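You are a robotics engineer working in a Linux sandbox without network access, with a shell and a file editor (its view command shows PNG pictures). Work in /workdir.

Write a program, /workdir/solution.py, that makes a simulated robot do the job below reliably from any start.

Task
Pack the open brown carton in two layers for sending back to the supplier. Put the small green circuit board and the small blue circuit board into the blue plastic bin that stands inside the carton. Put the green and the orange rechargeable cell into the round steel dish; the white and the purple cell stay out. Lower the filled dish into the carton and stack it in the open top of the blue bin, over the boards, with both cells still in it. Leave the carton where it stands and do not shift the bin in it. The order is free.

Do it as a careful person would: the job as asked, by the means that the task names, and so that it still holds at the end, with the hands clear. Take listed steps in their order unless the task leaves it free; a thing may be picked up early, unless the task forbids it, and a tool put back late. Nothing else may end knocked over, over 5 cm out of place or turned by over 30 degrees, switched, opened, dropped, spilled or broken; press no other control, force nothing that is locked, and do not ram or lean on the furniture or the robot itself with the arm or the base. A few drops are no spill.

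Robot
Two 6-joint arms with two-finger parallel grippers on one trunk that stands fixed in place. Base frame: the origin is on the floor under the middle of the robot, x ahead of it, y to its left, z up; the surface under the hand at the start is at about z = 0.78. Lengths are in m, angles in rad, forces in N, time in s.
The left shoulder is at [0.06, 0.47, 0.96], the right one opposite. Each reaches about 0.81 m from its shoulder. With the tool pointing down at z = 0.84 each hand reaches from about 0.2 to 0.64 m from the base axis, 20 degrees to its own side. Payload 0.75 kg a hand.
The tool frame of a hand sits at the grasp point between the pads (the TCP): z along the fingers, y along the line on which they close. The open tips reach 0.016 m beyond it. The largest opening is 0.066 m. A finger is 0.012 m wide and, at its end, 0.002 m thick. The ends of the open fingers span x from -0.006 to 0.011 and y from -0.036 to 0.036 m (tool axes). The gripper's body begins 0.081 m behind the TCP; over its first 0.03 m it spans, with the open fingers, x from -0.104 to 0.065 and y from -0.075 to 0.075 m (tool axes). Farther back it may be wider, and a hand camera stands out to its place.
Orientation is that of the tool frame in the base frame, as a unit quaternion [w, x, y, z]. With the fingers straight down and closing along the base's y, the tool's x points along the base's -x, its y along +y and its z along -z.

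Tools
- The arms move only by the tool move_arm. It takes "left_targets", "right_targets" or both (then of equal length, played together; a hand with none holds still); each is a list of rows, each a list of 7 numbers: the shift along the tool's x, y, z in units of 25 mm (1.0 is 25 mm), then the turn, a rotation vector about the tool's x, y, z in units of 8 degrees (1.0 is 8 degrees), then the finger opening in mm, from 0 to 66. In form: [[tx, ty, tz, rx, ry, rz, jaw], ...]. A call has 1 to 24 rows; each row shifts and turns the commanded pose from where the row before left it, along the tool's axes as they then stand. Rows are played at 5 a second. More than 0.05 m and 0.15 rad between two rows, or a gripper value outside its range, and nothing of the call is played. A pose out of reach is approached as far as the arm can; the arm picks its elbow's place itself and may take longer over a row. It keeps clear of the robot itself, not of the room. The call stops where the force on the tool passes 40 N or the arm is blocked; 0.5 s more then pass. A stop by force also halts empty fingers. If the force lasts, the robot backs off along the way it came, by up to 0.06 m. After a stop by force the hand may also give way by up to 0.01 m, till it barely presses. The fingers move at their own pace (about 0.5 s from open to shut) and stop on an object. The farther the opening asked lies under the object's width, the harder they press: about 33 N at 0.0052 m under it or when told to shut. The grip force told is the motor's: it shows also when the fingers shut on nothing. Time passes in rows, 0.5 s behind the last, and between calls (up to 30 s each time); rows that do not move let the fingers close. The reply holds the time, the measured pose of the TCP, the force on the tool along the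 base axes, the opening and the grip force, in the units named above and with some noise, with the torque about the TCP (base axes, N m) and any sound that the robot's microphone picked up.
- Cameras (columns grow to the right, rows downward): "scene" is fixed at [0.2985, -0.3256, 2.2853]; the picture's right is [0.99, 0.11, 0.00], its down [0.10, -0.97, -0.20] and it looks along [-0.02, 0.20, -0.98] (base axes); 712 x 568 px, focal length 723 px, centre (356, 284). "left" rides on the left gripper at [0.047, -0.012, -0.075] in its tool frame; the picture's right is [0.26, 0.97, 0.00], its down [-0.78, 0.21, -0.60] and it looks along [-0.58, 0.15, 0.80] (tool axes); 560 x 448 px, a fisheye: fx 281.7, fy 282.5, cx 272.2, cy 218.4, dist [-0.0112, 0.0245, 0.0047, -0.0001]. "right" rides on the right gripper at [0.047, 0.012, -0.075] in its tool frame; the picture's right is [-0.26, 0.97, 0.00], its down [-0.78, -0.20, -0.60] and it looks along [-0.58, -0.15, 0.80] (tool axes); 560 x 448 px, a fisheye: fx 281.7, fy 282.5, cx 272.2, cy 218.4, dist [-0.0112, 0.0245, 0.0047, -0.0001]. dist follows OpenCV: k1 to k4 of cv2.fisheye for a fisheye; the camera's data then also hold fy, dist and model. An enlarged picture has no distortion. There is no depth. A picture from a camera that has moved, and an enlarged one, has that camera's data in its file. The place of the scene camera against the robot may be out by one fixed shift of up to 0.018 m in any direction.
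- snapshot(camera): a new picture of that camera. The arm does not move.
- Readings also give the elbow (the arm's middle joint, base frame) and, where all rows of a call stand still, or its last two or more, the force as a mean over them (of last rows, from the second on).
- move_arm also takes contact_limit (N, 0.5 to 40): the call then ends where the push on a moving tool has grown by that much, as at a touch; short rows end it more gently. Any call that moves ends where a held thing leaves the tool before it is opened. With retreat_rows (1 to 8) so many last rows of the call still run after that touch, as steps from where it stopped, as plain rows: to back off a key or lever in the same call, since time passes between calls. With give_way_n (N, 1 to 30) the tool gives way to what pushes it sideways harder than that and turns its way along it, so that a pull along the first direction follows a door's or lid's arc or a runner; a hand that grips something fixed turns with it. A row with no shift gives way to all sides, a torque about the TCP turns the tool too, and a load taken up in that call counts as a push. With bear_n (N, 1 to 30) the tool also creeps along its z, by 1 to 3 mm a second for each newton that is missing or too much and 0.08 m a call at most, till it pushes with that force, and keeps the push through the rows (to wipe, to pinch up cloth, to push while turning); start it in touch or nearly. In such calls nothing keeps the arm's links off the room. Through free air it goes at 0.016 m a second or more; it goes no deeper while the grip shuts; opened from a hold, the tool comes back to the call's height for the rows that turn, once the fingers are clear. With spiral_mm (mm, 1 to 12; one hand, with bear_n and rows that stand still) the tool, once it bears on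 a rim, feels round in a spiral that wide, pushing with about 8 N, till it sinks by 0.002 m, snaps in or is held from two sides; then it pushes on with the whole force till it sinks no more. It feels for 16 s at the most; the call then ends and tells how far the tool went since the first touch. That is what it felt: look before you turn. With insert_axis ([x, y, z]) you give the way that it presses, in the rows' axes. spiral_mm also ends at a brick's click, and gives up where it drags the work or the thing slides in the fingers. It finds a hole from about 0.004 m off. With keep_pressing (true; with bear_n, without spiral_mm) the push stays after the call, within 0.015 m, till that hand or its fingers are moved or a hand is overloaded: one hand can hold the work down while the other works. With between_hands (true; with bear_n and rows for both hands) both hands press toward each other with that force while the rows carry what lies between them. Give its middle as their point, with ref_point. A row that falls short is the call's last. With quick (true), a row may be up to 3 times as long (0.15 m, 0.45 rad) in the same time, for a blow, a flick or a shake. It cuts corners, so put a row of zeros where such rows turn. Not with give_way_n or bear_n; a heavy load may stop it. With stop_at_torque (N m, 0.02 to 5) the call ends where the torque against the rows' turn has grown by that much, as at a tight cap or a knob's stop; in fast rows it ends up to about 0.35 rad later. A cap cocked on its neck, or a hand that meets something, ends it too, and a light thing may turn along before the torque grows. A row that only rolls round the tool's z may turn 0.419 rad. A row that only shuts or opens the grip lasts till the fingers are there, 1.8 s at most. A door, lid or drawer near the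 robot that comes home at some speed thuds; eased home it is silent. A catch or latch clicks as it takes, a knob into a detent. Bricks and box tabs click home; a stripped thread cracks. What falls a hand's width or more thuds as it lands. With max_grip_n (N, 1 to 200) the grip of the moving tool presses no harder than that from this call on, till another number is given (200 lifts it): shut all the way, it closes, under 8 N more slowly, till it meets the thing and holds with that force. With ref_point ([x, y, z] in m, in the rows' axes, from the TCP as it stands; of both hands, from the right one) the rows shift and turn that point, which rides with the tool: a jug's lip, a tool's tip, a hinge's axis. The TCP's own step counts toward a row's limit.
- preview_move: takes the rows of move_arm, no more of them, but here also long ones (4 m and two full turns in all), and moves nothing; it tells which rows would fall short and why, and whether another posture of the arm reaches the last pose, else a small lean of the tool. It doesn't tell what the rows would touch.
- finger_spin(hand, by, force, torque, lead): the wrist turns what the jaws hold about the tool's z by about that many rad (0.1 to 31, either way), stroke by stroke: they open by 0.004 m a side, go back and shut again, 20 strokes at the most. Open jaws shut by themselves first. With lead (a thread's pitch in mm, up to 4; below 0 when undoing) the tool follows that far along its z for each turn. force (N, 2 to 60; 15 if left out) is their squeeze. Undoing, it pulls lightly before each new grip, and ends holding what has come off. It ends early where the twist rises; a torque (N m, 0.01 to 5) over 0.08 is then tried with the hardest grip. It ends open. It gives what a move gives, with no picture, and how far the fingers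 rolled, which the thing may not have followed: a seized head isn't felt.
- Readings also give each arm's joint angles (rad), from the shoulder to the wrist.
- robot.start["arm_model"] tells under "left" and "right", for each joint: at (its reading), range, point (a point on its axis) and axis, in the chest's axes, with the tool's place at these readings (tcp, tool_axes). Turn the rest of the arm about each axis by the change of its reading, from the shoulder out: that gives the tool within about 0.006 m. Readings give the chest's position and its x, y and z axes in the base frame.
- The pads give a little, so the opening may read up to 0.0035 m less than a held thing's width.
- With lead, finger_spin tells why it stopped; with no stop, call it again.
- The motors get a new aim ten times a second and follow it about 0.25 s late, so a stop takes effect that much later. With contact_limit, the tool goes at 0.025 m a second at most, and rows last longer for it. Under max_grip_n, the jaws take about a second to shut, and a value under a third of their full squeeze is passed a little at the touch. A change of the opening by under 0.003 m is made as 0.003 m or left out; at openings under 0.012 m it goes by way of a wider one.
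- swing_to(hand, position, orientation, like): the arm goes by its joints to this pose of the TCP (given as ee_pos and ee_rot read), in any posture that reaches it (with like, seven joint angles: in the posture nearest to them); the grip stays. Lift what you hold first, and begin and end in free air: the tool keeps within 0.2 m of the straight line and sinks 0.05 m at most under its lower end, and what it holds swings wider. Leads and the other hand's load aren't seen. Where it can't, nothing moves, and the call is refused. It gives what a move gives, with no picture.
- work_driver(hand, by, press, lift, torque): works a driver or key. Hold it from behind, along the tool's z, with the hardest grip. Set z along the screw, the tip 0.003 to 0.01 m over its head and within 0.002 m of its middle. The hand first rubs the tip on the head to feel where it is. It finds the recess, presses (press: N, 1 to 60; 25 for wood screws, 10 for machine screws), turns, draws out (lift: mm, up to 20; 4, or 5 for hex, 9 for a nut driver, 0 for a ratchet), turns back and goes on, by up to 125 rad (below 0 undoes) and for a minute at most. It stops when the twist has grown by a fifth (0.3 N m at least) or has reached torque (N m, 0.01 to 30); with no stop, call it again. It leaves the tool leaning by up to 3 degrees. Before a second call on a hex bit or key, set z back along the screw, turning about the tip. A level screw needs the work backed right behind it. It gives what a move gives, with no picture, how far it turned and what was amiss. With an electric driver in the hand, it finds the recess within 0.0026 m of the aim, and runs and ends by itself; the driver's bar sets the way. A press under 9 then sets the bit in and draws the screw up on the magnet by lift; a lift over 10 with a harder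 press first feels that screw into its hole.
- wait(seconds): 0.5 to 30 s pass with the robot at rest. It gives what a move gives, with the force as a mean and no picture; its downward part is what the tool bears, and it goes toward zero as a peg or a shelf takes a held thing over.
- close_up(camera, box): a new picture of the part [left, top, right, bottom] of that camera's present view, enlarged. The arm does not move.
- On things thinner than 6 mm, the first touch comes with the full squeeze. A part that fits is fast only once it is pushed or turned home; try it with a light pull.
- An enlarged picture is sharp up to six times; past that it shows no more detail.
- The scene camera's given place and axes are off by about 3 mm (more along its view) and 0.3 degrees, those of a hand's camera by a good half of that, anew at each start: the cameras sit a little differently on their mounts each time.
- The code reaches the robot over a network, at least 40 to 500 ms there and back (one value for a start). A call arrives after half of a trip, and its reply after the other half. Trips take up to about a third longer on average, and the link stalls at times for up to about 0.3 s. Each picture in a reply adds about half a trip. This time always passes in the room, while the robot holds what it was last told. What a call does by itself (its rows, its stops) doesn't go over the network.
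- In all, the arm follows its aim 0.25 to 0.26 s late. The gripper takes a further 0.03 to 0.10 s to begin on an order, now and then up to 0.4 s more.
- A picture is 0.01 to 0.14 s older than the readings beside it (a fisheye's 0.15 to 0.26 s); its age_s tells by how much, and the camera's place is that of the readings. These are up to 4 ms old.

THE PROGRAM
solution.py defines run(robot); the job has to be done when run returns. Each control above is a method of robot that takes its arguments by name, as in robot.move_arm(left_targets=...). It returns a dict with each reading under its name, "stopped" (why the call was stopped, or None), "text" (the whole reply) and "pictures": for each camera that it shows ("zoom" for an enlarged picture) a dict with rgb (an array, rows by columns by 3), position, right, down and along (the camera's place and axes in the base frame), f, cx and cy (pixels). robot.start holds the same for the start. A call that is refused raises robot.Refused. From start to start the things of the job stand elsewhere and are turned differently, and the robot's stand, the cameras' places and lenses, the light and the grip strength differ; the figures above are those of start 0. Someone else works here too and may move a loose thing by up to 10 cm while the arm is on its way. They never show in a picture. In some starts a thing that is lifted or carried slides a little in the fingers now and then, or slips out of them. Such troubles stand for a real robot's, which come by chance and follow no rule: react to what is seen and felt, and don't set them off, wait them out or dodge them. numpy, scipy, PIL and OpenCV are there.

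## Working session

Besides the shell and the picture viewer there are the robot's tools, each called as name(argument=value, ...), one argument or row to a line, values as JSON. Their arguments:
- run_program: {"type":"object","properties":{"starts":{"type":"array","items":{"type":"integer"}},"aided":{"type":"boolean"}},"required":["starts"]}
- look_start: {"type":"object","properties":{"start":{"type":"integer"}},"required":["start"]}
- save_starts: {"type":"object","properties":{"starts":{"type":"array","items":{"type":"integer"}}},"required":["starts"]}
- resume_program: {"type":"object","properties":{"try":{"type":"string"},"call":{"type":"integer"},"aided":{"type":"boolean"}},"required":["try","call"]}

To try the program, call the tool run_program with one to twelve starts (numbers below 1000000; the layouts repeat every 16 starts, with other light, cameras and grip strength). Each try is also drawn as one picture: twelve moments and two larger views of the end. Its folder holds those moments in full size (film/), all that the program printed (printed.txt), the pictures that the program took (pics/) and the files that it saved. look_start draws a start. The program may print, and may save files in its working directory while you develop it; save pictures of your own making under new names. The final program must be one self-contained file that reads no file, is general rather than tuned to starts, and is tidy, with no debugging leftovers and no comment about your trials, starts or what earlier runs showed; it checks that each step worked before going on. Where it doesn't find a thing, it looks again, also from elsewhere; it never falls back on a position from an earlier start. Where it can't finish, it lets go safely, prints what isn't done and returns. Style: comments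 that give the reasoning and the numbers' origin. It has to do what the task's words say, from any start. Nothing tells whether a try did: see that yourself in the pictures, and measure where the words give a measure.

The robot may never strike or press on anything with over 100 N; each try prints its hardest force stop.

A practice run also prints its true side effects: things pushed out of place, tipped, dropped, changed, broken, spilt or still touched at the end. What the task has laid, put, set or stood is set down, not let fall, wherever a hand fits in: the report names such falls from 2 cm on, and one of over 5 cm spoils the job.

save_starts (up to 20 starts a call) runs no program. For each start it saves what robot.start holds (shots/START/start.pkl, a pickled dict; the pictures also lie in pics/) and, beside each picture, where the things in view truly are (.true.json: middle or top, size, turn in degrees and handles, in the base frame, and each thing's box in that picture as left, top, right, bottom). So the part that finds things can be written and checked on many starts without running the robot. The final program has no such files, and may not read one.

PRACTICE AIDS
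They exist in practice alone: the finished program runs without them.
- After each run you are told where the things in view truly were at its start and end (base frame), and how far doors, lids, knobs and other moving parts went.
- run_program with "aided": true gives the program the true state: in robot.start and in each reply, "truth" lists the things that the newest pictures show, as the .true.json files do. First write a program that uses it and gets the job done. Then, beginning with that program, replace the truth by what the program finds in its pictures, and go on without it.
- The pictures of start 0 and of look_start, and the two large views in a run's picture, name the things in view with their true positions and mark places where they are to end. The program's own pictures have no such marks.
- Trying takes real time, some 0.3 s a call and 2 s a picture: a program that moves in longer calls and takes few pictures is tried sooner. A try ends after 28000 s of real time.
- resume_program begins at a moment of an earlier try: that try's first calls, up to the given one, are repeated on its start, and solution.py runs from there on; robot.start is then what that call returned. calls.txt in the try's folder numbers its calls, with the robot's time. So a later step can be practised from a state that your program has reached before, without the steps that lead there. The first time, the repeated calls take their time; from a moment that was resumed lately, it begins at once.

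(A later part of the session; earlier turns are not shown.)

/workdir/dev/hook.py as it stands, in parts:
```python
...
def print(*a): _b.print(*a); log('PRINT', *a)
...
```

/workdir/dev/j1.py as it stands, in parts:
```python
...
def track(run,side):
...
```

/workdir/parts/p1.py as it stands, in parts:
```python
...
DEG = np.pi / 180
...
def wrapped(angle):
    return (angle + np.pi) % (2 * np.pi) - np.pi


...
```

```bash
cd /workdir; sed -n 115,210p parts/p5.py
```

```text
        by_ends = side % 2 == 1
        roll = numbers[:, 2] * ~by_ends
        axes = tool_axes(side * np.pi / 2, pitch, roll)
        # The lowest corner of the shut fingertips comes to 1 mm over what the cell lies on.
        drop = 0.0055 * np.abs(np.sin(pitch)) + (CELL_RADIUS + 0.002) * np.abs(np.sin(roll))
        depth = (CELL_RADIUS - 0.001 - drop) / -axes[:, 2, 2]
        tools = shifted(with_pads_at(np.zeros(3), axes, 0), depth[:, None] * axes[:, :, 2])
        dislike = np.abs(pitch) / (30 * DEG) + np.abs(roll) / (12 * DEG) + 0.8 * by_ends
        return tools, np.where(by_ends, 0.066, 0.034), dislike

    rest_range = [(-0.035, 0.035), (-0.035, 0.035), (-np.pi, np.pi)]    # x, y and yaw on the dish's floor

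    def rests(self, numbers):
        x, y, yaw = numbers.T
        return pose(np.c_[x, y, 0 * x + CELL_RADIUS + 0.001], turn(yaw[:, None] * UP)), np.hypot(x, y) / 0.03


class Dish(Thing):
    """The steel dish. It is pinched by its sloping wall, the fingers leaning out along it."""
    goal = "bin"
    solids = [DISH_BODY]
    least_width = 0.0012
    depth = 0.014       # the fingertips go this far down the wall, and stay above a cell that lies against it
    slope = 21 * DEG
    slide = 0.025

    def places(self, surface, spot):
        rings = [(DISH_RIM - 0.001, DISH_HEIGHT), (DISH_FLOOR_RADIUS, DISH_FLOOR)]
        return surface.best_places(*surface.ring_match(rings), 0.2, 0)

    def parts(self, in_sight, spot):
        return [Part(DISH_RIM_LINE, None, lambda eye, points, frame: in_sight(eye, points)),
                Part(DISH_FLOOR_LINE, None, lambda eye, points, frame: in_sight(eye, points) & seen_in_dish(eye, points, frame))]

    def distance(self, points, inside=False):
        share = np.clip((points[..., 2] - DISH_FLOOR) / (DISH_HEIGHT - DISH_FLOOR), -1, 1)
        out = np.hypot(points[..., 0], points[..., 1]) - DISH_FLOOR_RADIUS - share * (DISH_RIM - DISH_WALL - DISH_FLOOR_RADIUS)
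        return corner_distance(np.where(inside, -out, out - DISH_WALL), points[..., 2] - DISH_HEIGHT)

    # Where on the rim, which way round the hand is, and the pitch.
    grip_range = [(-np.pi, np.pi), (0, 2), (-25 * DEG, 25 * DEG)]

    def grips(self, numbers):
        azimuth, flip, pitch = numbers[:, 0], np.floor(numbers[:, 1]), numbers[:, 2]
        axes = turn(heading(azimuth + np.pi / 2) * self.slope) @ tool_axes(azimuth + (flip - 0.5) * np.pi, pitch)
        points = (DISH_RIM - DISH_WALL / 2 - self.depth / 2 * np.tan(self.slope)) * heading(azimuth) + UP * (DISH_HEIGHT - self.depth / 2)
        return with_pads_at(points, axes, self.depth / 2), np.full(len(numbers), 0.026), np.abs(pitch) / (20 * DEG)

    rest_range = [(-0.012, 0.012), (-np.pi, np.pi), (-5 * DEG, 5 * DEG), (-5 * DEG, 5 * DEG)]     # x, yaw and tilts in the bin

    def rests(self, numbers):
        x, yaw, about_x, about_y = numbers.T
        axes = turn(np.c_[about_x, about_y, 0 * x]) @ turn(yaw[:, None] * UP)
        rim = np.c_[x, 0 * x, DISH_HEIGHT + 0.001 + DISH_RIM * np.abs(about_x)]     # the lower side just meets the bin
        return pose(rim - DISH_HEIGHT * axes[:, :, 2], axes), (x / 0.012) ** 2 + (about_x ** 2 + about_y ** 2) / (3 * DEG) ** 2


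def corner_distance(first, second):
    """Signed distance from a body, given those from two of its sides that meet at a right angle."""
    return np.hypot(np.maximum(first, 0), np.maximum(second, 0)) + np.minimum(np.maximum(first, second), 0)


def outline_distance(points, half):
    return corner_distance(np.abs(points[..., 0]) - half[..., 0], np.abs(points[..., 1]) - half[..., 1])


def box_distance(points, half):
    return corner_distance(outline_distance(points, half), np.abs(points[..., 2]) - half[2])


# ---------------------------------------------------------------- what is known of the work place

# Standard deviations of what is unknown at first. The joints' offsets account for the "2 to 6 degrees"
# by which a hand lies off its readings; they leave about 1.5 mm and 0.4 degrees, which change with the posture.
OFFSET_SPREAD = np.array([1.5, 1.0, 1.0, 3.0, 2.5, 2.5]) * DEG
REST_SPREAD = np.array([0.002] * 3 + [0.5 * DEG] * 3)
SCENE_SPREAD = np.array([0.010] * 3 + [0.3 * DEG] * 3)
MOUNT_SPREAD = np.array([0.002] * 3 + [0.2 * DEG] * 3)
BOX_SPREAD = np.array([0.02, 0.02, 6 * DEG] * 2)                    # carton and bin, as the pattern search finds them
LYING_SPREAD = np.array([0.01, 0.01, 0.0004, 0.006, 0.006, 0.2])    # a thing that lies flat
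HANGING_SPREAD = np.array([0.005] * 3 + [0.15] * 3)                 # the dish in the bin's top
HELD_SPREAD = np.array([0.004, 0.0007, 0.002, 0.07, 0.2, 0.05])     # in tool axes: the pads let a thing slide and swing
SCENE, BOXES = slice(24, 30), slice(30, 36)
WORK_AREA = (pose((0.40, 0, BENCH)), (0.32, 0.72))                  # the part of the bench that the arms reach


class Room:
    """A Kalman filter over both arms' errors, the scene camera's error and the places of carton and bin,
    and the loose things as they were last seen."""

    def __init__(self, robot):
        self.robot = robot
        self.gains = {camera: white_gains(picture["rgb"]) for camera, picture in robot.start["pictures"].items()}
        self.state = np.zeros(36)
        self.cov = np.diag(np.r_[OFFSET_SPREAD, REST_SPREAD, OFFSET_SPREAD, REST_SPREAD, SCENE_SPREAD, BOX_SPREAD] ** 2)
        self.arms = [Arm(robot, "left", self.state[:12]), Arm(robot, "right", self.state[12:24])]
```

```bash
cd /workdir; cat parts/p6.py parts/p7.py
```

```text
# ---------------------------------------------------------------- plans

def cheapest(cost, ranges):
    """The row of numbers within the ranges that costs least: the best of many tries, each bettered in ever smaller steps."""
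    low, high = np.array(ranges, float).T
    random = np.random.default_rng(0)
    tries = random.uniform(low, high, (250 * len(low), len(low)))
    costs = cost(tries)
    keep = np.argsort(costs)[:20]
    best, least = tries[keep], costs[keep]
    for step in np.geomspace(0.15, 0.01, 4 * len(low)):
        steps = random.normal(0, step, (len(best), 10, len(low))) * (random.random((len(best), 10, len(low))) < 0.6)
        tries = np.clip(best[:, None] + steps * (high - low), low, high - 1e-9)
        costs = cost(tries.reshape(-1, len(low))).reshape(len(best), -1)
        better = costs.min(1) < least
        best[better], least[better] = tries[better, costs.argmin(1)[better]], costs.min(1)[better]
        keep = np.argsort(least)[:max(5, len(best) - 1)]
        best, least = best[keep], least[keep]
    return best[:1]


class Planner:
    """Chooses grasps, places and ways that leave the hand the most room."""

    def __init__(self, room):
        self.room = room

    def clearances(self, arm, tools, openings, ignore=()):
        """For each pose, the distance of hand and load from what is known, and from the guessed clutter."""
        room, tcp = self.room, tools[:, :3, 3]
        body = place(tools, HAND_POINTS)
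        points = np.concatenate([body, place(tools, finger_points(openings))], 1)
        known = np.minimum(room.clearance(points, tcp, ignore), body[..., 2].min(1) - BENCH)
        if arm.load is not None:
            load = place(tools @ arm.held, arm.load.points)
            known = np.minimum(known, room.clearance(load, tcp, ("bin",) if arm.load is room.dish else ()))
            points = np.concatenate([points, load], 1)
        return known, room.clutter_distance(points[:, ::3])

    def pose_cost(self, arm, tools, openings, ignore=()):
        """About 1 for a clearance of 9 mm, which is three times the error with which a hand gets to a pose."""
        known, guessed = self.clearances(arm, tools, openings, ignore)
        strain = arm.strain(tools)
        return ((np.maximum(0.015 - known, 0) / 0.006) ** 2 + np.clip((0.01 - guessed) / 0.015, 0, 1.5)
                + (np.maximum(strain + 0.2, 0) / 0.2) ** 2 + 20 * (strain > 0) + 0.1 * np.abs(arm.linkage(tools)[0][:, 5]))

    def check(self, arm, tool, opening, ignore, what):
        if self.clearances(arm, tool[None], opening, ignore)[0][0] < 0.002 or arm.strain(tool) > 0:
            raise Setback(f"the {arm.side} hand has no room or reach to {what}")

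    def grasp(self, arm, thing):
        """The best tool pose in the thing's frame, and the opening to come with."""
        def cost(numbers):
            grips, openings, dislike = thing.grips(numbers)
            return dislike + self.pose_cost(arm, thing.frame @ grips, openings, [thing])

        grips, openings, _ = thing.grips(cheapest(cost, thing.grip_range))
        self.check(arm, thing.frame @ grips[0], openings[0], [thing], f"take the {thing.name}")
        return grips[0], openings[0]

    def rest(self, arm, spot, opening):
        """The best pose for the load in the frame of what it is to rest on."""
        thing, support = arm.load, self.room.support(spot, arm.load)[0]

        def cost(numbers):
            rests, dislike = thing.rests(numbers)
            return dislike + self.pose_cost(arm, support @ rests @ inverse(arm.held), opening)

        rest = thing.rests(cheapest(cost, thing.rest_range))[0][0]
        self.check(arm, support @ rest @ inverse(arm.held), opening, (), f"set the {thing.name} down")
        return rest

    def way(self, arm, goal, step, ignore=()):
        """Poses that lead to the goal: straight, or up, across and down, no higher than is needed to keep clear."""
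        start, options = arm.tool, []
        for height in BENCH + np.array([0, 0.08, 0.12, 0.16, 0.20, 0.23, 0.25, 0.27]):
            stops = [start] + [shifted(end, UP * max(height - end[2, 3], 0)) for end in (start, goal)] + [goal]
            legs = [arm.between(first, second, 0.01) for first, second in zip(stops, stops[1:]) if gap(first, second) > 1e-6]
            path = arm.within_reach(np.concatenate([start[None]] + legs))
            known, guessed = self.clearances(arm, path, arm.jaw, ignore)
            tight = min(known[0], known[-1], 0.008) - 0.003 - known.min()
            cost = (np.maximum(0.02 - known, 0) ** 2 + 0.3 * np.clip(0.02 - guessed, 0, 0.02) ** 2).sum() + 2e-5 * len(path)
            options.append((max(tight, 0), cost, len(options), stops))
        tight, _, _, stops = min(options)
        if tight > 0.002:
            raise Setback(f"the {arm.side} hand has no clear way")
        legs = [arm.between(first, second, step) for first, second in zip(stops, stops[1:]) if gap(first, second) > 1e-6]
        return arm.within_reach(np.concatenate(legs or [goal[None]]))


# ---------------------------------------------------------------- the job

TRIES = 6       # so many setbacks with one thing, and it is given up


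class Job:
    def __init__(self, robot):
        self.room = Room(robot)
        self.planner = Planner(self.room)
        self.calibrated = set()

    # ------------ moving

    def go(self, arm, path):
        """Follow the path; whether it ran to its end."""
        stopped = arm.follow(path)
        if arm.load is not None and arm.opening < 0.5 * arm.width:
            thing, arm.load = arm.load, None
            thing.spot = None
            raise Setback(f"the {thing.name} slipped out of the fingers")
        return not stopped

    def creep(self, arm, path):
        """Follow a path of 5 mm rows, four at a time, till the tool falls behind; whether it got through.
        The force reading is no help: friction shifts it by 20 to 50 N whenever a joint turns round. But the
        arm yields a millimetre to about 1.3 N, so such a stretch presses with little more than 25 N."""
        for stretch in np.array_split(path, (len(path) + 3) // 4):
            ahead = unit(stretch[-1, :3, 3] - arm.tool[:3, 3])
            if not self.go(arm, stretch):
                return False
            if (stretch[-1, :3, 3] - arm.tool[:3, 3]) @ ahead > 0.012:
                arm.ease(stretch[-1])
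                return False
        return True

    def travel(self, arm, goal, gently=False, ignore=()):
        """The dish is carried slowly, since its cells roll. Five rows are played a second."""
        pace = 0.005 if gently else 0.03 if arm.load is None else 0.012 if arm.load is self.room.dish else 0.02
        if not (self.creep if gently else self.go)(arm, self.planner.way(arm, goal, pace, ignore)):
            raise Setback(f"the {arm.side} hand is blocked")

    def park_pose(self, arm):
        """High and beyond its shoulder, where the arm hides nothing of the job from the scene camera."""
        return pose(arm.shoulder + [0.19, 0.09 * np.sign(arm.shoulder[1]), 0.12], DOWN)

    def park(self, arm):
        if gap(arm.tool, self.park_pose(arm)) > 0.05:
            self.travel(arm, self.park_pose(arm))

    @staticmethod
    def above(arm, goal, height, slide=0.0):
        """The pose that far short of the goal: back along the fingers by up to `slide`, the rest straight up."""
        back = min(height, slide)
        return arm.within_reach(shifted(goal, (height - back) * UP - back * goal[:3, 2])[None])[0]

    # ------------ looking

    def look(self, arm, things=()):
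        """Take a picture with the hand's camera, and bring up to date the hand's place, its load and the things."""
        room = self.room
        view = room.hand_view(arm)
        view.load_seen = arm.load is not None and room.see_load(view, arm)
        view.boxes_seen = room.see_boxes(view)
        view.seen = [thing for thing in things if room.locate(view, thing, thing.spot, thing.frame[:3, 3])]
        return view

    def calibrate(self, arm):
        """Look at the carton from three postures: that tells the joints' offsets, and ties the hand to the scene camera."""
        if arm in self.calibrated:
            return
        towards = unit((self.room.carton[:3, 3] - arm.shoulder) * [1, 1, 0])
        bearing, seen = np.arctan2(towards[1], towards[0]), 0
        for aside, back, pitch in ((0.0, 0.22, 0.0), (-0.7, 0.20, 0.25), (0.7, 0.18, -0.15), (0.3, 0.15, 0.0), (-0.3, 0.15, 0.1)):
            position = self.room.carton[:3, 3] - back * heading(bearing + aside) + UP * (CARTON[2] + 0.08)
            self.travel(arm, self.above(arm, pose(position, tool_axes(bearing + aside, pitch)), 0))
            seen += self.look(arm).boxes_seen
            if seen == 3:
                break
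        if seen < 2:
            raise Setback(f"the {arm.side} hand's camera does not make out the carton")
        self.calibrated.add(arm)

    def find(self, whole, thing):
        """Search the scene camera's picture for the thing, and make sure on an enlarged one."""
        room = self.room
        return any(room.locate(room.scene_view(whole, frame[:3, 3], 0.11), thing, spot, frame[:3, 3], learn=False)
                   for spot in room.spots(thing) for frame in room.candidates(whole, thing, spot))

    def survey(self):
        """With the arms out of the way, see where everything is now."""
        room = self.room
        for arm in room.arms:
            self.park(arm)
        whole = room.scene_view()
        if not room.clutter or min(room.fit_boxes(whole, 0.006)[1].found) < 0.5:
            if not room.find_boxes(whole):
                raise Setback("the carton is not to be seen")
        for thing in [room.dish] + room.cells + room.boards:
            covered = thing in room.boards and thing.spot == room.dish.spot == "bin"
            if not covered and not room.carried(thing) and not self.find(whole, thing):
                thing.spot = None
        room.map_clutter(whole)

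    def search(self, thing):
        """Look for a thing that the scene camera doesn't show, with the hands' cameras: into the carton, behind it and about the bench."""
        room = self.room
        for arm in sorted(room.arms, key=lambda arm: thing.frame is not None and np.linalg.norm(arm.shoulder - thing.frame[:3, 3])):
            self.calibrate(arm)
            to_carton = room.carton[:3, 3] - arm.shoulder
            inwards = np.sign(to_carton[1])
            stands = [(np.arctan2(to_carton[1], to_carton[0]), np.linalg.norm(to_carton[:2]) - back) for back in (0.05, 0.25)]
            for bearing, out in stands + [(inwards * angle * DEG, 0.28) for angle in (25, 0, -25)]:
                position = (arm.shoulder + out * heading(bearing)) * [1, 1, 0] + UP * (BENCH + CARTON[2] + 0.06)
                self.travel(arm, self.above(arm, pose(position, tool_axes(bearing)), 0))
                view = self.look(arm)
                if any(room.locate(view, thing, spot, position) for spot in room.spots(thing)):
                    return self.park(arm)
            self.park(arm)
        raise Setback(f"the {thing.name} is not to be seen")

    # ------------ taking and leaving

    def approach(self, arm, plan, look, heights, slide=0.0, ignore=()):
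        """Close in on a pose by stages, with a look at each. plan() gives a function that tells the pose by what
        was last seen; if that has moved much, someone has moved the thing or the load has slid, and it is planned anew."""
        aim, stage = None, 0
        for _ in range(12):
            if aim is None:
                aim = plan()
                planned, stage = aim(), 0
            goal = self.above(arm, aim(), heights[stage], slide)
            self.travel(arm, goal, gently=stage > 0, ignore=ignore if stage > 0 else ())
            look(stage)
            if gap(planned, aim()) > 0.015:
                aim = None
            elif stage < len(heights) - 1:
                stage += 1
            elif np.linalg.norm(change_between(arm.tool, self.above(arm, aim(), heights[stage], slide))[:2]) < 0.005:
                return aim()
        raise Setback(f"the {arm.side} hand does not get to its place")

    def lower(self, arm, goal):
        """The last stretch, and corrections while they make headway; gives how far the tool stays from the goal.
        A tool that is too low is left so: it hangs free, and the shoulder's friction would spoil so short a way up."""
        free = self.creep(arm, arm.between(arm.tool, goal, 0.005))
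        for _ in range(3 if free else 0):
            goal = shifted(goal, UP * min(arm.tool[2, 3] - goal[2, 3], 0))
            high = arm.tool[2, 3] - goal[2, 3]
            if gap(arm.tool, goal) < 0.0025 or not self.go(arm, goal[None]):
                break
            if arm.tool[2, 3] - goal[2, 3] > max(0.8 * high, 0.002):     # it stands on something
                arm.ease(goal)
                break
        return gap(arm.tool, goal)

    def take(self, arm, thing):
        room = self.room
        others = [room.dish] if thing.spot == "dish" else []
        inside = [cell for cell in room.cells if thing is room.dish and cell.spot == "dish"]

        def plan():
            arm.grip, arm.jaw = self.planner.grasp(arm, thing)
            return lambda: thing.frame @ arm.grip

        def look(stage):
            if thing not in self.look(arm, others + [thing] + inside).seen:
                raise Setback(f"the {thing.name} is not where it was")

        goal = self.approach(arm, plan, look, (0.09, 0.03), thing.slide, [thing])
        if self.lower(arm, goal) > 0.005:
            raise Setback(f"the fingers do not get down to the {thing.name}")
        arm.set_jaw(0)
        if arm.opening < thing.least_width:
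            raise Setback(f"the fingers missed the {thing.name}")
        arm.load, arm.held, arm.width, arm.taken = thing, inverse(arm.tool) @ thing.frame, arm.opening, (thing.spot, arm.tool)
        thing.spot = "hand"
        self.go(arm, arm.between(arm.tool, self.above(arm, arm.tool, 0.03), 0.005))
        if not self.look(arm).load_seen:
            self.put_back(arm)
            raise Setback(f"the {thing.name} does not hang in the hand as it should")

    def leave(self, arm, spot):
        room, thing = self.room, arm.load

        def plan():
            rest = self.planner.rest(arm, spot, self.release_opening(arm))
            return lambda: room.support(spot, thing)[0] @ rest @ inverse(arm.held)

        def look(stage):
            there = [room.dish] + [cell for cell in room.cells if cell.spot == "dish"] if spot == "dish" else []
            view = self.look(arm, there)
            if stage == 0 and not (room.dish in view.seen if spot == "dish" else view.boxes_seen):
                raise Setback(f"the {spot} is not where it was")

        over_carton = room.carton[2, 3] + CARTON[2] + 0.025 - room.support(spot, thing)[0][2, 3]
        heights = (0.08, 0.025) if spot == "dish" else (over_carton, 0.025) if thing is room.dish else (over_carton, 0.09, 0.025)
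        goal = self.approach(arm, plan, look, heights)
        if self.lower(arm, goal) > 0.008:
            raise Setback(f"the {thing.name} does not get down to its place")
        self.let_go(arm, spot)
        self.travel(arm, self.above(arm, goal, 0.09 if spot == "dish" or thing is room.dish else 0.12, thing.slide))
        if thing not in self.look(arm, [room.dish, thing] if spot == "dish" else [thing]).seen:
            raise Setback(f"the {thing.name} is not seen in the {spot}")

    @staticmethod
    def release_opening(arm):
        """The pads give by 3.5 mm, so this frees the thing by nearly 4 mm a side."""
        return min(arm.opening + 0.011, 0.066)

    def let_go(self, arm, spot):
        thing, arm.load = arm.load, None
        self.room.note(thing, spot, arm.tool @ arm.held)
        arm.set_jaw(self.release_opening(arm))
        self.go(arm, arm.between(arm.tool, self.above(arm, arm.tool, 0.03, thing.slide), 0.005))

    def put_back(self, arm):
        """Set the load down where it was taken from."""
        spot, tool = arm.taken
        self.travel(arm, self.above(arm, tool, 0.03))
        self.lower(arm, tool)
        self.let_go(arm, spot)

    # ------------ the whole

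    def move(self, thing):
        """Bring the thing to its goal, with the nearer hand or the one that already holds it."""
        room = self.room
        if thing.spot is None:
            self.search(thing)
        if thing.goal == "dish" and room.dish.spot is None:
            self.search(room.dish)
        if room.done(thing):
            return
        arm = min(room.arms, key=lambda arm: (arm.load is not thing, np.linalg.norm(arm.shoulder - thing.frame[:3, 3])))
        if arm not in self.calibrated:
            self.calibrate(arm)
            self.survey()       # the scene camera's place is now known better
            return
        if arm.load is None:
            self.take(arm, thing)
        self.leave(arm, thing.goal)

    def pack(self):
        """Boards, cells, dish; the dish only when all else is done, since it closes the bin."""
        room = self.room
        for arm in room.arms:       # the hands start well above everything
            arm.follow(arm.between(arm.tool, self.park_pose(arm), 0.03))
        setbacks = dict.fromkeys(room.things + [None], 0)
        while setbacks[None] < TRIES:
            thing = None
            try:
                self.survey()
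                waiting = [thing for thing in room.things if not room.done(thing)]
                ready = [thing for thing in waiting if setbacks[thing] < TRIES and (thing is not room.dish or len(waiting) == 1)]
                if not ready:
                    break
                thing = min(ready, key=lambda thing: thing.spot != "hand")
                self.move(thing)
            except Setback as setback:
                print("Setback:", setback)
                setbacks[thing] += 1
                self.recover(keep=setbacks[thing] % 2 == 1 and setbacks[thing] < TRIES)
        for thing in room.things:
            if not room.done(thing):
                print(f"Not done: the {thing.name} is not in its place in the {thing.goal}.")

    def recover(self, keep):
        """Free the hands and lift them. A load may be kept for a second go at setting it down."""
        for arm in self.room.arms:
            try:
                if arm.load is None and arm.jaw == 0:
                    arm.set_jaw(self.release_opening(arm))
                if arm.load is not None and not keep:
                    self.put_back(arm)
                self.park(arm)
            except Setback as setback:
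                print("Setback:", setback)
                arm.follow(arm.between(arm.tool, self.above(arm, arm.tool, 0.03), 0.005))


def run(robot):
    Job(robot).pack()
```

```bash
cd /workdir; cat dev/fl.py dev/j1.py dev/sum.sh dev/rs.py dev/pics.py dev/ed.py
```

```text
import pickle,sys,numpy as np
np.set_printoptions(precision=1,suppress=True,linewidth=200)
L=pickle.load(open(sys.argv[1]+'/log.pkl','rb'))
for i in range(int(sys.argv[2]),min(len(L),int(sys.argv[3])+1)):
    n,k,r=L[i]
    if n!='move_arm': continue
    s='left' if 'left_targets' in k else 'right'
    print(i,s[0],len(k[s+'_targets']),k.get('contact_limit'),'%.1f'%r['clock'],np.array(r[s+'_ee_pos'])*1000,'F',r[s+'_wrist_force'],'op',r[s+'_opening'],(r['stopped'] or '')[:int(sys.argv[4]) if len(sys.argv)>4 else 20])
exec(open('/workdir/dev/lib.py').read())
def track(run,side):
    L=pickle.load(open(run+'/log.pkl','rb'))
    class F: start=L[0][2]
    arm=Arm(F,side,np.zeros(12)); cmd=arm.read.copy(); out=[]
    for i,(n,k,r) in enumerate(L):
        if n!='move_arm' or side+'_targets' not in k: continue
        cs=[cmd]
        for row in k[side+'_targets']: cmd=cmd@pose(np.array(row[:3])*.025,turn(np.array(row[3:6])*8*DEG)); cs.append(cmd)
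        arm.note(r); out.append((i,arm.linkage(np.array(cs))[0],arm.linkage(arm.read)[0],cmd,arm.read,r))
        if r['stopped']: cmd=arm.read.copy()
    return out,arm
if __name__=='__main__':
    np.set_printoptions(precision=2,suppress=True,linewidth=200)
    out,_=track(sys.argv[1],sys.argv[2]); prev=None
    for i,qc,q,cmd,read,r in out:
        if prev is not None and int(sys.argv[3])<=i<=int(sys.argv[4]):
            print(i,len(qc)-1,'q',q[1:3],'dcmd',(qc[-1]-qc[0])[[0,1,2,4]]/DEG,'last',(qc[-1]-qc[max(0,len(qc)-3)])[[1,2]]/DEG,'dq',(q-prev)[[0,1,2,4]]/DEG,'cmd-q',wrapped(qc[-1]-q)[[0,1,2,4]]/DEG,'z %.0f'%(read[2,3]*1000))
        prev=q
#!/bin/bash
# brief log of a run
grep -e PRINT -e STOPPED -e lowered -e " plan " -e jaw -e ease -e creep -e False -e Error -e " load " $1/log.txt | grep -v "boxes False" | cut -c1-${2:-175}
exec(open('/workdir/dev/lib.py').read())
import copy
class Run:
    """restore the room as it was before picture i of a run"""
    def __init__(s,run):
        run=glob.glob('/workdir/runs/'+run+'*')[0]; s.L=pickle.load(open(run+'/log.pkl','rb')); s.S=pickle.load(open(run+'/states.pkl','rb'))
        s.start=dict(s.L[0][2]); s.start['pictures']={c:s.dec(p) for c,p in s.start['pictures'].items()}; s.room=Room(s)
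    def dec(s,p): return dict(p,rgb=cv2.imdecode(p['rgb'],1))
    def snapshot(s,camera): return {'pictures':{camera:s.dec(list(s.L[s.i][2]['pictures'].values())[0])}}
    def truth(s,name):
        for l in s.L[s.i::-1]:
            for t in l[2].get('truth') or []:
                if NAMES.get(t['name'])==name: return t
    def at(s,i):
        s.i=i; room=s.room; st,cov,th,arms=copy.deepcopy(s.S[i]); room.state[:]=st; room.cov=cov
        for t,(sp,f) in zip(room.things,th): t.spot,t.frame=sp,f
        for m,(r,o,mo,lo,h,ll,*g) in zip(room.arms,arms): m.read,m.opening,m.mount,m.held,m.last_look=r,o,mo,h,ll; m.grip=g[0] if g else None; m.load=None if lo is None else room.things[lo]
        cam=s.L[i][1]['camera']; s.arm=room.arms[cam=='right']
        return room.scene_view() if cam=='scene' else room.hand_view(s.arm)
_fi=Fit.__init__; fits=[]
def _fi2(s,v,p,*a,**k): _fi(s,v,p,*a,**k); fits.append((s,p,v.blind.copy()))
Fit.__init__=_fi2
def show(v,k=-1,z=2):
    x,p,b=fits[k]; v.blind=b; return draw(v,x.camera,p,x.frames,k=z)
def brief(): return [(x.shown,np.round(x.found,2).tolist()) for x,_,_ in fits]
def tilt(f): return np.arccos(min(1,abs(f[2,2])))/DEG
import pickle,sys,cv2,numpy as np
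L=pickle.load(open(sys.argv[1]+'/log.pkl','rb')); w=int(sys.argv[3]); cols=int(sys.argv[2]); T=[]
for i in map(int,sys.argv[4:]):
    im=cv2.imdecode(list(L[i][2]['pictures'].values())[0]['rgb'],1)[...,::-1]; im=cv2.resize(im,(w,int(w*.8)),interpolation=cv2.INTER_AREA).copy(); cv2.putText(im,str(i),(4,16),0,.55,(0,255,255),2); T.append(im)
T+=[0*T[0]]*(-len(T)%cols); cv2.imwrite('/tmp/m0.png',np.vstack([np.hstack(T[i:i+cols]) for i in range(0,len(T),cols)]))
def sub(p,old,new):
    p='/workdir/parts/'+p+'.py' if not p.endswith('.py') else p
    s=open(p).read(); assert s.count(old)==1,(p,old,s.count(old)); open(p,'w').write(s.replace(old,new))
def between(p,a,b,new):
    p='/workdir/parts/'+p+'.py' if not p.endswith('.py') else p
    s=open(p).read(); assert s.count(a)==1,(a,s.count(a)); i=s.index(a); j=s.index(b,i); open(p,'w').write(s[:i]+new+s[j:])
```

```bash
cd /workdir; grep -n "#1[78][0-9] \|#19[0-9] " runs/014_start13/log.txt | cut -c1-230; python dev/fl.py runs/014_start13 176 205; cat > /tmp/c.py <<'E'
import sys; sys.argv=['x']
exec(open('/workdir/dev/j1.py').read().split("if __name__")[0])
np.set_printoptions(precision=1,suppress=True,linewidth=200)
out,_=track('/workdir/runs/014_start13','right')
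for i,qc,q,cmd,read,r in out:
    if 140<=i<=205: print(i,'cmd',cmd[:3,3]*1000,'read',read[:3,3]*1000,'diff',(cmd-read)[:3,3]*1000,'dq',wrapped(qc[-1]-q)/DEG, 'q', q/DEG)
E
python /tmp/c.py
```

```text
166:289.2 #171   locate dish bench True ['318:0.98'] [ 327.8 -233.5  780. ] yaw 1 tilt 0.0 true [ 328. -231.  801.] yaw 89.0 tilt 0 z [0.78, 0.822]
167:289.2 #172   locate green cell dish True ['51:0.88'] [ 321.1 -240.4  801. ] yaw 135 tilt 0.0 true [ 321. -237.  801.] yaw 45.0 tilt 86 z [0.794, 0.809]
168:289.2 #173   locate orange cell bench True ['51:1.00'] [ 454.2 -255.1  787. ] yaw -20 tilt 0.0 true [ 455. -253.  787.] yaw -110.0 tilt 0 z [0.78, 0.794]
169:289.2 #174   locate green board bin False ['75:0.15', '78:0.19', '101:0.17']  true [391. 116. 799.] yaw 96.0 tilt 0 z [0.788, 0.81]
170:289.2 #175   locate green board bin False ['75:0.09', '79:0.18', '101:0.20']  true [391. 116. 799.] yaw 96.0 tilt 0 z [0.788, 0.81]
171:289.2 #176   locate green board bin True ['77:0.87'] [389.3 114.4 788. ] yaw 96 tilt 0.0 true [391. 116. 799.] yaw 96.0 tilt 0 z [0.788, 0.81]
172:289.2 #177   locate blue board bin False ['80:0.29', '68:0.41', '80:0.44']  true [295.  83. 799.] yaw -86.0 tilt 0 z [0.788, 0.81]
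173:289.2 #178   locate blue board bin True ['78:0.73'] [294.5  81.3 788. ] yaw -86 tilt 0.1 true [295.  83. 799.] yaw -86.0 tilt 0 z [0.788, 0.81]
174:289.2 #178 plan take the orange cell [ 458.  -256.4  797. ] yaw 160 tilt 0.0 open 34 clear [31.2 24. ] strain -0.59
175:300.6 #180 look right [ 461.6 -256.2  880.2] yaw 160 tilt 1.0 open 34.0 off [ 2.1 -0.3  0.6 -4.7 -1.5 -2.3] []
176:300.6 #180   boxes False ['0:0.00'] [337.8  98.9   1.2 337.9  97.4   4.2]
177:300.6 #180   locate orange cell bench True ['32:1.00'] [ 454.  -252.9  787. ] yaw -20 tilt 0.0 true [ 455. -253.  787.] yaw -110.0 tilt 0 z [0.78, 0.794]
178:306.7 #183 creep [ 8.2 11.5 13.9]
179:306.7 #184 look right [ 454.8 -254.4  813.5] yaw 161 tilt 1.7 open 34.0 off [ 2.1 -0.4  0.6 -4.7 -1.4 -2.3] []
180:306.7 #184   boxes False ['0:0.00'] [337.7  98.8   1.2 337.8  97.4   4.2]
181:306.7 #184   locate orange cell bench True ['50:0.96'] [ 454.1 -252.9  787. ] yaw -20 tilt 0.0 true [ 455. -253.  787.] yaw -110.0 tilt 0 z [0.78, 0.794]
182:309.2 #185 creep [5.6]
183:311.7 #187 STOPPED stopped in row 2 (right hand): the force on the tool passed its limit at 44 N (the readings are from after the stop); the commanded pose is now the me
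184:311.7 #187 lowered [-5.6 -1.7 -0.6] [-4.6, -1.7, 2.5]
185:311.7 #187 PRINT Setback: the fingers do not get down to the orange cell
186:316.4 #190   locate dish bench True ['318:0.98'] [ 327.8 -233.6  780. ] yaw 1 tilt 0.0 true [ 328. -231.  801.] yaw 89.0 tilt 0 z [0.78, 0.822]
187:316.4 #191   locate green cell dish True ['51:0.88'] [ 321.2 -240.5  801. ] yaw 135 tilt 0.0 true [ 321. -237.  801.] yaw 45.0 tilt 86 z [0.794, 0.809]
188:316.4 #192   locate orange cell bench True ['51:1.00'] [ 454.3 -255.1  787. ] yaw -20 tilt 0.0 true [ 455. -253.  787.] yaw -110.0 tilt 0 z [0.78, 0.794]
189:316.4 #193   locate green board bin True ['77:0.86'] [389.3 114.3 788. ] yaw 96 tilt 0.0 true [391. 116. 799.] yaw 96.0 tilt 0 z [0.788, 0.81]
190:316.4 #194   locate blue board bin False ['80:0.26', '66:0.38', '80:0.44']  true [295.  83. 799.] yaw -86.0 tilt 0 z [0.788, 0.81]
191:316.4 #195   locate blue board bin True ['78:0.74'] [294.5  81.2 788. ] yaw -86 tilt 0.1 true [295.  83. 799.] yaw -86.0 tilt 0 z [0.788, 0.81]
192:316.4 #195 plan take the orange cell [ 458.  -256.5  797. ] yaw 160 tilt 0.0 open 34 clear [31.2 24. ] strain -0.59
193:326.5 #197 look right [ 459.1 -257.3  880.6] yaw 161 tilt 1.1 open 34.4 off [ 2.  -0.3  0.6 -4.7 -1.4 -2.3] []
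194:326.5 #197   boxes False ['0:0.00'] [337.8  98.8   1.2 337.9  97.4   4.2]
195:326.5 #197   locate orange cell bench True ['32:1.00'] [ 454.1 -252.7  787. ] yaw -20 tilt 0.0 true [ 455. -253.  787.] yaw -110.0 tilt 0 z [0.78, 0.794]
179 r 15 None 300.6 [ 460.8 -257.8  881.2] F [-13.6, -6.5, -1.2] op 0.034 
181 r 5 None 303.1 [ 458.6 -258.   853.7] F [3.2, 0.4, 5.5] op 0.034 
182 r 5 None 305.0 [ 456.8 -257.1  831. ] F [2.7, 1.0, 6.1] op 0.034 
183 r 4 None 306.7 [ 454.8 -256.6  814.3] F [1.1, 0.2, 5.4] op 0.034 
185 r 5 None 309.2 [ 452.8 -257.9  797.7] F [-5.2, -1.0, 27.6] op 0.0323 
186 r 2 None 310.4 [ 453.1 -257.5  797.3] F [-12.3, -4.9, 32.9] op 0.0314 
187 r 2 None 311.7 [ 452.4 -258.4  797.8] F [-4.6, -1.7, 2.5] op 0.0335 stopped in row 2 (ri
188 r 19 None 316.4 [ 249.  -551.5 1081.9] F [2.2, 1.4, -7.8] op 0.0344 
196 r 15 None 326.5 [ 458.2 -258.8  882. ] F [-13.9, -7.7, -1.1] op 0.0344 
198 r 5 None 329.1 [ 457.2 -258.7  856.4] F [2.9, 1.4, 5.8] op 0.0344 
199 r 5 None 331.0 [ 454.2 -259.2  833. ] F [3.6, 1.8, 6.1] op 0.0344 
200 r 4 None 332.6 [ 453.9 -258.4  816.6] F [1.7, 1.6, 4.6] op 0.0344 
202 r 5 None 335.1 [ 452.7 -259.2  797.8] F [-5.6, -3.1, 26.4] op 0.0323 
203 r 2 None 336.5 [ 453.7 -258.7  798. ] F [3.6, 1.9, 3.2] op 0.0336 stopped in row 2 (ri
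204 r 19 None 341.3 [ 247.6 -550.3 1082.9] F [2.2, 1.8, -7.9] op 0.0337 
143 cmd [432.4 -56.  869.9] read [432.  -58.3 875.3] diff [ 0.4  2.3 -5.4] dq [ 0.2  0.7 -0.2  0.  -0.6  0.1] q [ 40.6 -44.2  67.6  26.7  52.3 127.6]
145 cmd [426.7 -59.  834.9] read [429.4 -59.1 843.7] diff [-2.7  0.1 -8.8] dq [ 0.3  0.7  0.5  0.1 -0.9 -0.4] q [ 40.6 -41.4  69.1  28.3  49.4 126.1]
146 cmd [426.9 -56.7 821.4] read [428.9 -56.7 829.4] diff [-2. -0. -8.] dq [ 0.2  0.9 -0.1 -0.2 -0.1  0.1] q [ 40.8 -40.3  70.5  29.9  46.1 123.5]
147 cmd [425.5 -56.5 807.4] read [426.4 -54.7 816.5] diff [-0.9 -1.8 -9.1] dq [ 0.   1.  -0.1 -0.5 -0.1 -0.1] q [ 41.  -39.1  71.2  31.5  44.5 122.3]
149 cmd [435.8 -50.8 836. ] read [430.4 -52.6 821.2] diff [ 5.4  1.8 14.8] dq [-0.  -1.5 -0.2 -0.6 -0.4  0.2] q [ 40.9 -39.   70.1  30.9  45.  122.7]
151 cmd [430.1 -57.1 795.9] read [431.3 -53.3 804.1] diff [-1.2 -3.8 -8.2] dq [-0.1  0.5  0.5 -0.4 -0.5  0.4] q [ 40.9 -37.3  70.5  31.9  42.9 120.8]
152 cmd [430.9 -57.6 786.7] read [432.7 -53.6 801.7] diff [ -1.8  -4.  -15. ] dq [ 0.   1.2  0.7 -0.2 -1.3 -0.2] q [ 40.8 -37.1  70.7  32.5  42.2 120.5]
153 cmd [430.9 -57.6 786.7] read [435.8 -54.  801.4] diff [ -4.9  -3.6 -14.7] dq [ 0.2  1.1  0.8 -0.1 -0.8 -0.2] q [ 40.6 -36.9  70.6  32.5  41.7 120.5]
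154 cmd [438.1 -50.  846.2] read [435.8 -53.  828.6] diff [ 2.3  3.  17.6] dq [ 0.2 -1.9  0.  -0.6 -0.1  0.2] q [ 40.6 -39.7  69.9  30.7  44.6 122.9]
156 cmd [ 344.  -202.5  894.9] read [ 344.  -199.9  887.9] diff [ 0.  -2.6  7. ] dq [ 0.  -1.3  0.5 -0.7  0.1  0.1] q [ 39.7 -55.6  82.    7.8  78.6  20.9]
157 cmd [ 329.4 -227.4  904. ] read [ 330.2 -224.3  897.8] diff [-0.8 -3.1  6.2] dq [-0.1 -1.3  0.7 -0.4  0.1 -0.1] q [ 39.7 -57.5  83.9   4.8  83.7   2.4]
159 cmd [ 326.9 -228.6  872.1] read [ 329.  -226.9  877.2] diff [-2.1 -1.7 -5.1] dq [ 0.3  0.5  0.4 -0.5 -0.3  0.3] q [ 39.7 -55.   84.6   4.4  82.2   1.3]
160 cmd [ 331.  -225.5  854.9] read [ 330.1 -226.4  859.9] diff [ 0.9  0.9 -5. ] dq [ 0.2  0.9 -0.4 -0.4 -0.2  0.2] q [ 39.9 -52.7  84.8   4.   80.4   0.9]
161 cmd [ 333.2 -224.6  834.4] read [ 333.  -224.4  839.2] diff [ 0.2 -0.2 -4.8] dq [ 0.2  1.  -0.4 -0.6  0.1  0.3] q [ 39.9 -49.5  84.1   3.8  78.7   0.1]
163 cmd [ 333.  -224.6  819.7] read [ 332.4 -225.1  822.8] diff [ 0.6  0.5 -3.1] dq [ 0.2  0.6 -0.3 -0.4 -0.1  0.4] q [ 40.  -46.8  83.5   3.6  78.3  -0.4]
164 cmd [ 332.3 -224.4  810.1] read [ 332.9 -224.   814. ] diff [-0.6 -0.4 -3.9] dq [ 0.2  0.6 -0.1 -0.4 -0.2  0.3] q [ 40.  -45.1  82.8   3.8  78.   -0.2]
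165 cmd [ 332.3 -224.4  810.1] read [ 333.1 -223.8  814. ] diff [-0.8 -0.6 -3.9] dq [ 0.2  0.5  0.  -0.4 -0.2  0.4] q [ 40.  -45.1  82.7   3.8  78.1  -0.3]
166 cmd [ 336.2 -220.2  854.2] read [ 334.8 -222.2  844.5] diff [1.4 2.  9.7] dq [ 0.3 -1.6  0.1 -0.3 -0.   0.4] q [ 40.  -48.3  81.3   3.8  82.3  -0.4]
167 cmd [ 333.1 -221.7  916.9] read [ 333.6 -223.3  907.1] diff [-0.5  1.6  9.8] dq [ 0.4 -1.6  0.1 -0.3 -0.   0.4] q [ 40.  -54.3  78.1   3.8  91.4  -0.4]
169 cmd [ 251.  -551.6 1085. ] read [ 245.5 -552.2 1081.8] diff [5.5 0.6 3.2] dq [ 2.   0.6 -1.1 -1.2 -0.2  1.8] q [ -29.9 -107.3  101.9    6.2   97.1  -25.2]
179 cmd [ 460.8 -259.5  878.7] read [ 460.8 -257.8  881.2] diff [-0.  -1.7 -2.5] dq [ 0.2  0.3  0.  -0.9  0.1  0.4] q [ 26.2 -52.5  76.5   4.2  68.1  50.4]
181 cmd [ 457.  -260.4  846.6] read [ 458.6 -258.   853.7] diff [-1.6 -2.4 -7.1] dq [ 0.1  0.6  0.6 -0.6 -0.6  0.1] q [ 26.4 -49.8  77.8   4.   65.2  50.7]
182 cmd [ 454.  -259.9  824.6] read [ 456.8 -257.1  831. ] diff [-2.8 -2.8 -6.4] dq [ 0.1  0.5  0.5 -0.5 -0.2 -0. ] q [ 26.5 -48.3  80.1   4.5  60.7  50.4]
183 cmd [ 452.5 -260.6  810. ] read [ 454.8 -256.6  814.3] diff [-2.3 -4.  -4.3] dq [ 0.   0.   0.9 -0.9 -0.6  0.3] q [ 26.5 -46.5  80.8   5.   58.7  49.9]
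185 cmd [ 451.  -264.4  778.6] read [ 452.8 -257.9  797.7] diff [ -1.8  -6.5 -19.1] dq [-0.1  2.   0.8 -1.3 -1.9  0.9] q [ 26.5 -45.3  82.3   5.   55.6  49.8]
186 cmd [ 457.2 -263.6  778.7] read [ 453.1 -257.5  797.3] diff [  4.1  -6.1 -18.6] dq [-0.4  2.3  0.1 -1.4 -2.4  1.5] q [ 26.7 -45.5  82.8   4.8  54.6  49.7]
187 cmd [ 463.3 -262.7  779.4] read [ 452.4 -258.4  797.8] diff [ 10.9  -4.3 -18.4] dq [-0.6  2.7 -0.7 -1.4 -3.2  2. ] q [ 26.6 -45.6  82.8   4.6  54.9  49.8]
188 cmd [ 251.2 -550.9 1088.1] read [ 249.  -551.5 1081.9] diff [2.2 0.6 6.2] dq [ 1.7 -0.1 -1.2 -1.3  0.3  1.4] q [ -29.2 -107.   101.7    6.1   96.6  -24.5]
196 cmd [ 458.5 -260.3  879. ] read [ 458.2 -258.8  882. ] diff [ 0.3 -1.5 -3. ] dq [-0.1  0.6 -0.4 -0.3  0.5  0.1] q [ 26.4 -53.1  77.4   3.7  67.6  50.7]
198 cmd [ 453.5 -261.5  848.1] read [ 457.2 -258.7  856.4] diff [-3.7 -2.8 -8.3] dq [-0.   0.7  0.6 -0.2 -0.2 -0. ] q [ 26.5 -50.6  78.7   3.9  64.7  50.7]
199 cmd [ 452.1 -260.9  826.6] read [ 454.2 -259.2  833. ] diff [-2.1 -1.7 -6.4] dq [-0.1  1.  -0.2 -0.1  0.5  0. ] q [ 26.5 -49.2  81.2   4.3  60.2  50.5]
200 cmd [ 450.  -261.3  811.9] read [ 453.9 -258.4  816.6] diff [-3.9 -2.9 -4.7] dq [-0.1  0.2  0.7  0.1 -0.1 -0.4] q [ 26.5 -47.   81.1   4.6  58.9  50.9]
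202 cmd [ 450.4 -262.1  782. ] read [ 452.7 -259.2  797.8] diff [ -2.3  -2.9 -15.8] dq [-0.2  1.7  0.6  0.1 -1.6  0.1] q [ 26.5 -45.3  82.3   4.6  55.7  49.8]
203 cmd [ 458.3 -258.7  783.4] read [ 453.7 -258.7  798. ] diff [  4.6  -0.  -14.6] dq [-0.2  1.9 -0.   0.  -2.7  1.3] q [ 26.5 -45.4  82.4   4.7  55.2  49.2]
204 cmd [ 251.  -550.8 1087.8] read [ 247.6 -550.3 1082.9] diff [ 3.4 -0.5  4.9] dq [ 1.2 -0.  -1.  -1.  -0.2  0.5] q [ -28.7 -107.2  101.6    5.7   97.   -23.6]
```

```bash
cd /workdir; grep -e creep -e lowered runs/014_start0/log.txt | cut -c1-90 | paste - - - | head -30; echo; grep -e creep -e lowered runs/014_start13/log.txt | cut -c1-90 | paste - - - | head -30; cat dev/lib.py | head -40
```

```text
 46.1 #34 creep [1.7 1.3 2.2 1.9]	 49.2 #37 creep [1.8 2.7]	 49.2 #37 lowered [-1.7  0.1 -1.9] [2.0, -0.6, 7.3]
 76.6 #50 creep [11.8  9.9  7.1  6.6  5.9  6. ]	 81.6 #54 creep [10.7 12.7 13. ]	 83.1 #56 creep [2.4]
 83.1 #56 lowered [-0.4  0.8 -2.1] [10.5, -16.7, 4.7]	108.1 #73 creep [2.8 4.7 7.1]	111.0 #76 creep [7.4 6.4]
112.0 #77 lowered [-1.8  0.5 -5.5] [-11.0, 6.6, 10.2]	131.9 #89 creep [6.3 3.  2.3 4.7 3.1 3.7]	138.0 #94 creep [5.8 3.  3.5 4.4]
140.7 #97 creep [3.  4.4]	140.7 #97 lowered [-1.1  1.  -4. ] [-3.9, 8.7, 5.7]	182.5 #132 creep [ 7.  10.1 10.4]
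184.2 #134 creep [7.8]	186.9 #137 creep [1.9 0.6]	186.9 #137 lowered [ 0.3  0.5 -0.1] [2.6, 1.8, 11.0]
199.7 #145 creep [3.1 3.9 2.7]	202.5 #148 creep [2.7 1.6]	202.5 #148 lowered [1.  0.9 0.9] [-6.3, -4.2, 8.3]
221.6 #164 creep [3.9 4.2 4.1]	224.6 #167 creep [5.2 1.3]	224.6 #167 lowered [-1.3  0.  -0.2] [-0.3, 0.6, 19.4]
238.4 #175 creep [1.6 1.3 1.2]	241.4 #178 creep [2.3 2. ]	241.4 #178 lowered [ 0.7 -1.9  0.2] [-6.4, -6.1, 4.7]
259.6 #194 creep [3.4 3.5 2.6]	264.1 #198 creep [1.9 0.8 1.2]	267.3 #201 creep [1.6 1.3]
267.3 #201 lowered [-0.5 -0.  -1.1] [2.5, -2.9, 6.9]	288.4 #211 creep [6.2 2.7 5.4 9.5]	290.2 #213 creep [6.2]
290.2 #213 lowered [ 0.3 -0.7 -6.1] [1.7, 1.7, 6.9]		

 56.5 #33 creep [4.5 4.  3.2]	 77.5 #46 creep [1.4 3.  2.3]	 81.5 #49 creep [3.2 4.5]
 81.5 #49 lowered [-2.3  0.2 -3.8] [2.3, 0.7, 6.3]	107.9 #60 creep [5.7 1.9 3.3 2.8 5. ]	115.4 #65 creep [5.8 4.4 4.6 3.8]
119.0 #68 creep [4.7 1.8]	119.0 #68 lowered [-0.3  0.5 -1.6] [-2.9, 0.5, 9.6]	150.4 #85 creep [5.3 7.6 8.9]
154.2 #88 creep [8.  5.7]	155.5 #89 lowered [-1.4  0.1 -5.1] [0.2, -1.5, 15.3]	179.6 #101 creep [7.3 6.1 8.3 8.7 8.  7.4]
185.9 #105 creep [11.7 13.5 12.6]	188.1 #107 creep [5.2]	188.1 #107 lowered [-1.9  1.3 -4.6] [1.6, 0.8, 15.6]
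249.7 #147 creep [14.3 14.8 15. ]	252.2 #149 creep [9.1]	256.0 #152 creep [4.4 2.1]
256.0 #152 lowered [-0.2 -1.   1.7] [-4.0, -5.9, 12.4]	275.0 #161 creep [3.3 2.2 1.4]	278.8 #164 creep [2.2 1.8]
278.8 #164 lowered [ 0.9  0.7 -1.4] [-11.8, -9.7, 1.7]	306.7 #183 creep [ 8.2 11.5 13.9]	309.2 #185 creep [5.6]
311.7 #187 lowered [-5.6 -1.7 -0.6] [-4.6, -1.7, 2.5]	332.6 #200 creep [ 6.  10.4 12. ]	335.1 #202 creep [6.1]
336.5 #203 lowered [-4.4 -2.  -0.4] [3.6, 1.9, 3.2]	358.0 #217 creep [5.9 6.  6.9]	361.8 #220 creep [7. 1.]
361.8 #220 lowered [-0.7 -0.3 -0.6] [-1.8, -1.2, 14.6]	381.5 #229 creep [1.4 1.5 2. ]	385.3 #232 creep [2.  1.4]
385.3 #232 lowered [ 0.3 -0.5  1.2] [3.4, 4.3, 13.5]	412.4 #250 creep [2.8 2.6 2.5]	416.8 #253 creep [2.1 3.8]
420.8 #256 creep [2.9 2.7]	420.8 #256 lowered [-1.2  0.9 -2.2] [1.5, -1.9, 6.6]	445.1 #266 creep [15.2  1.3  1.6  3.3]
449.0 #269 creep [3.  3.2]	449.0 #269 lowered [ 0.7 -2.  -2.3] [1.6, 0.2, 4.1]	
import pickle, glob, json, sys, time
for _p in sorted(glob.glob('/workdir/parts/p[0-9]*.py')): exec(compile(open(_p).read(), _p, 'exec'))
np.set_printoptions(precision=1, suppress=True, linewidth=170)
def q2m(q): return Rotation.from_quat([q[1], q[2], q[3], q[0]]).as_matrix()
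NAMES={'open carton':'carton','repair bin':'bin','green relay board':'green board','burnt blue relay board':'blue board','green rechargeable cell':'green cell','orange rechargeable cell':'orange cell','steel parts dish':'dish'}
def true_frames(things, out=None):
    out={} if out is None else out
    for t in things:
        n=NAMES.get(t['name'])
        if n:
            x,y,z=t['centre']; yaw=t['yaw']+{'carton':4,'bin':90,'green cell':90,'orange cell':90}.get(n,0)
            out[n]=flat_pose(x,y,z if 'cell' in n else z-t['size'][2]/2,yaw*DEG)
    return out
def draw(view, camera, parts, frames, im=None, col=(255,255,0), k=1):
    im=cv2.resize(np.clip(view.rgb,0,255).astype('u1'),None,fx=k,fy=k) if im is None else im
    for p,f in zip(parts,frames):
        _,px,_=outline_samples(view,camera,p,f)
        for q in px: cv2.circle(im,(int(((q[0]+.5)*k-.5)*16),int(((q[1]+.5)*k-.5)*16)),14,col,-1,cv2.LINE_AA,4)
    return im
def sheet(tiles,cols,out='/tmp/m0.png',w=None):
    if w: tiles=[cv2.resize(t,(w,int(w*t.shape[0]/t.shape[1])),interpolation=cv2.INTER_AREA) for t in tiles]
    H=max(t.shape[0] for t in tiles); W=max(t.shape[1] for t in tiles)
    M=np.zeros((H*((len(tiles)+cols-1)//cols),W*cols,3),'u1')
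    for i,t in enumerate(tiles): M[i//cols*H:i//cols*H+t.shape[0],i%cols*W:i%cols*W+t.shape[1]]=t
    cv2.imwrite(out,M[...,::-1])
```

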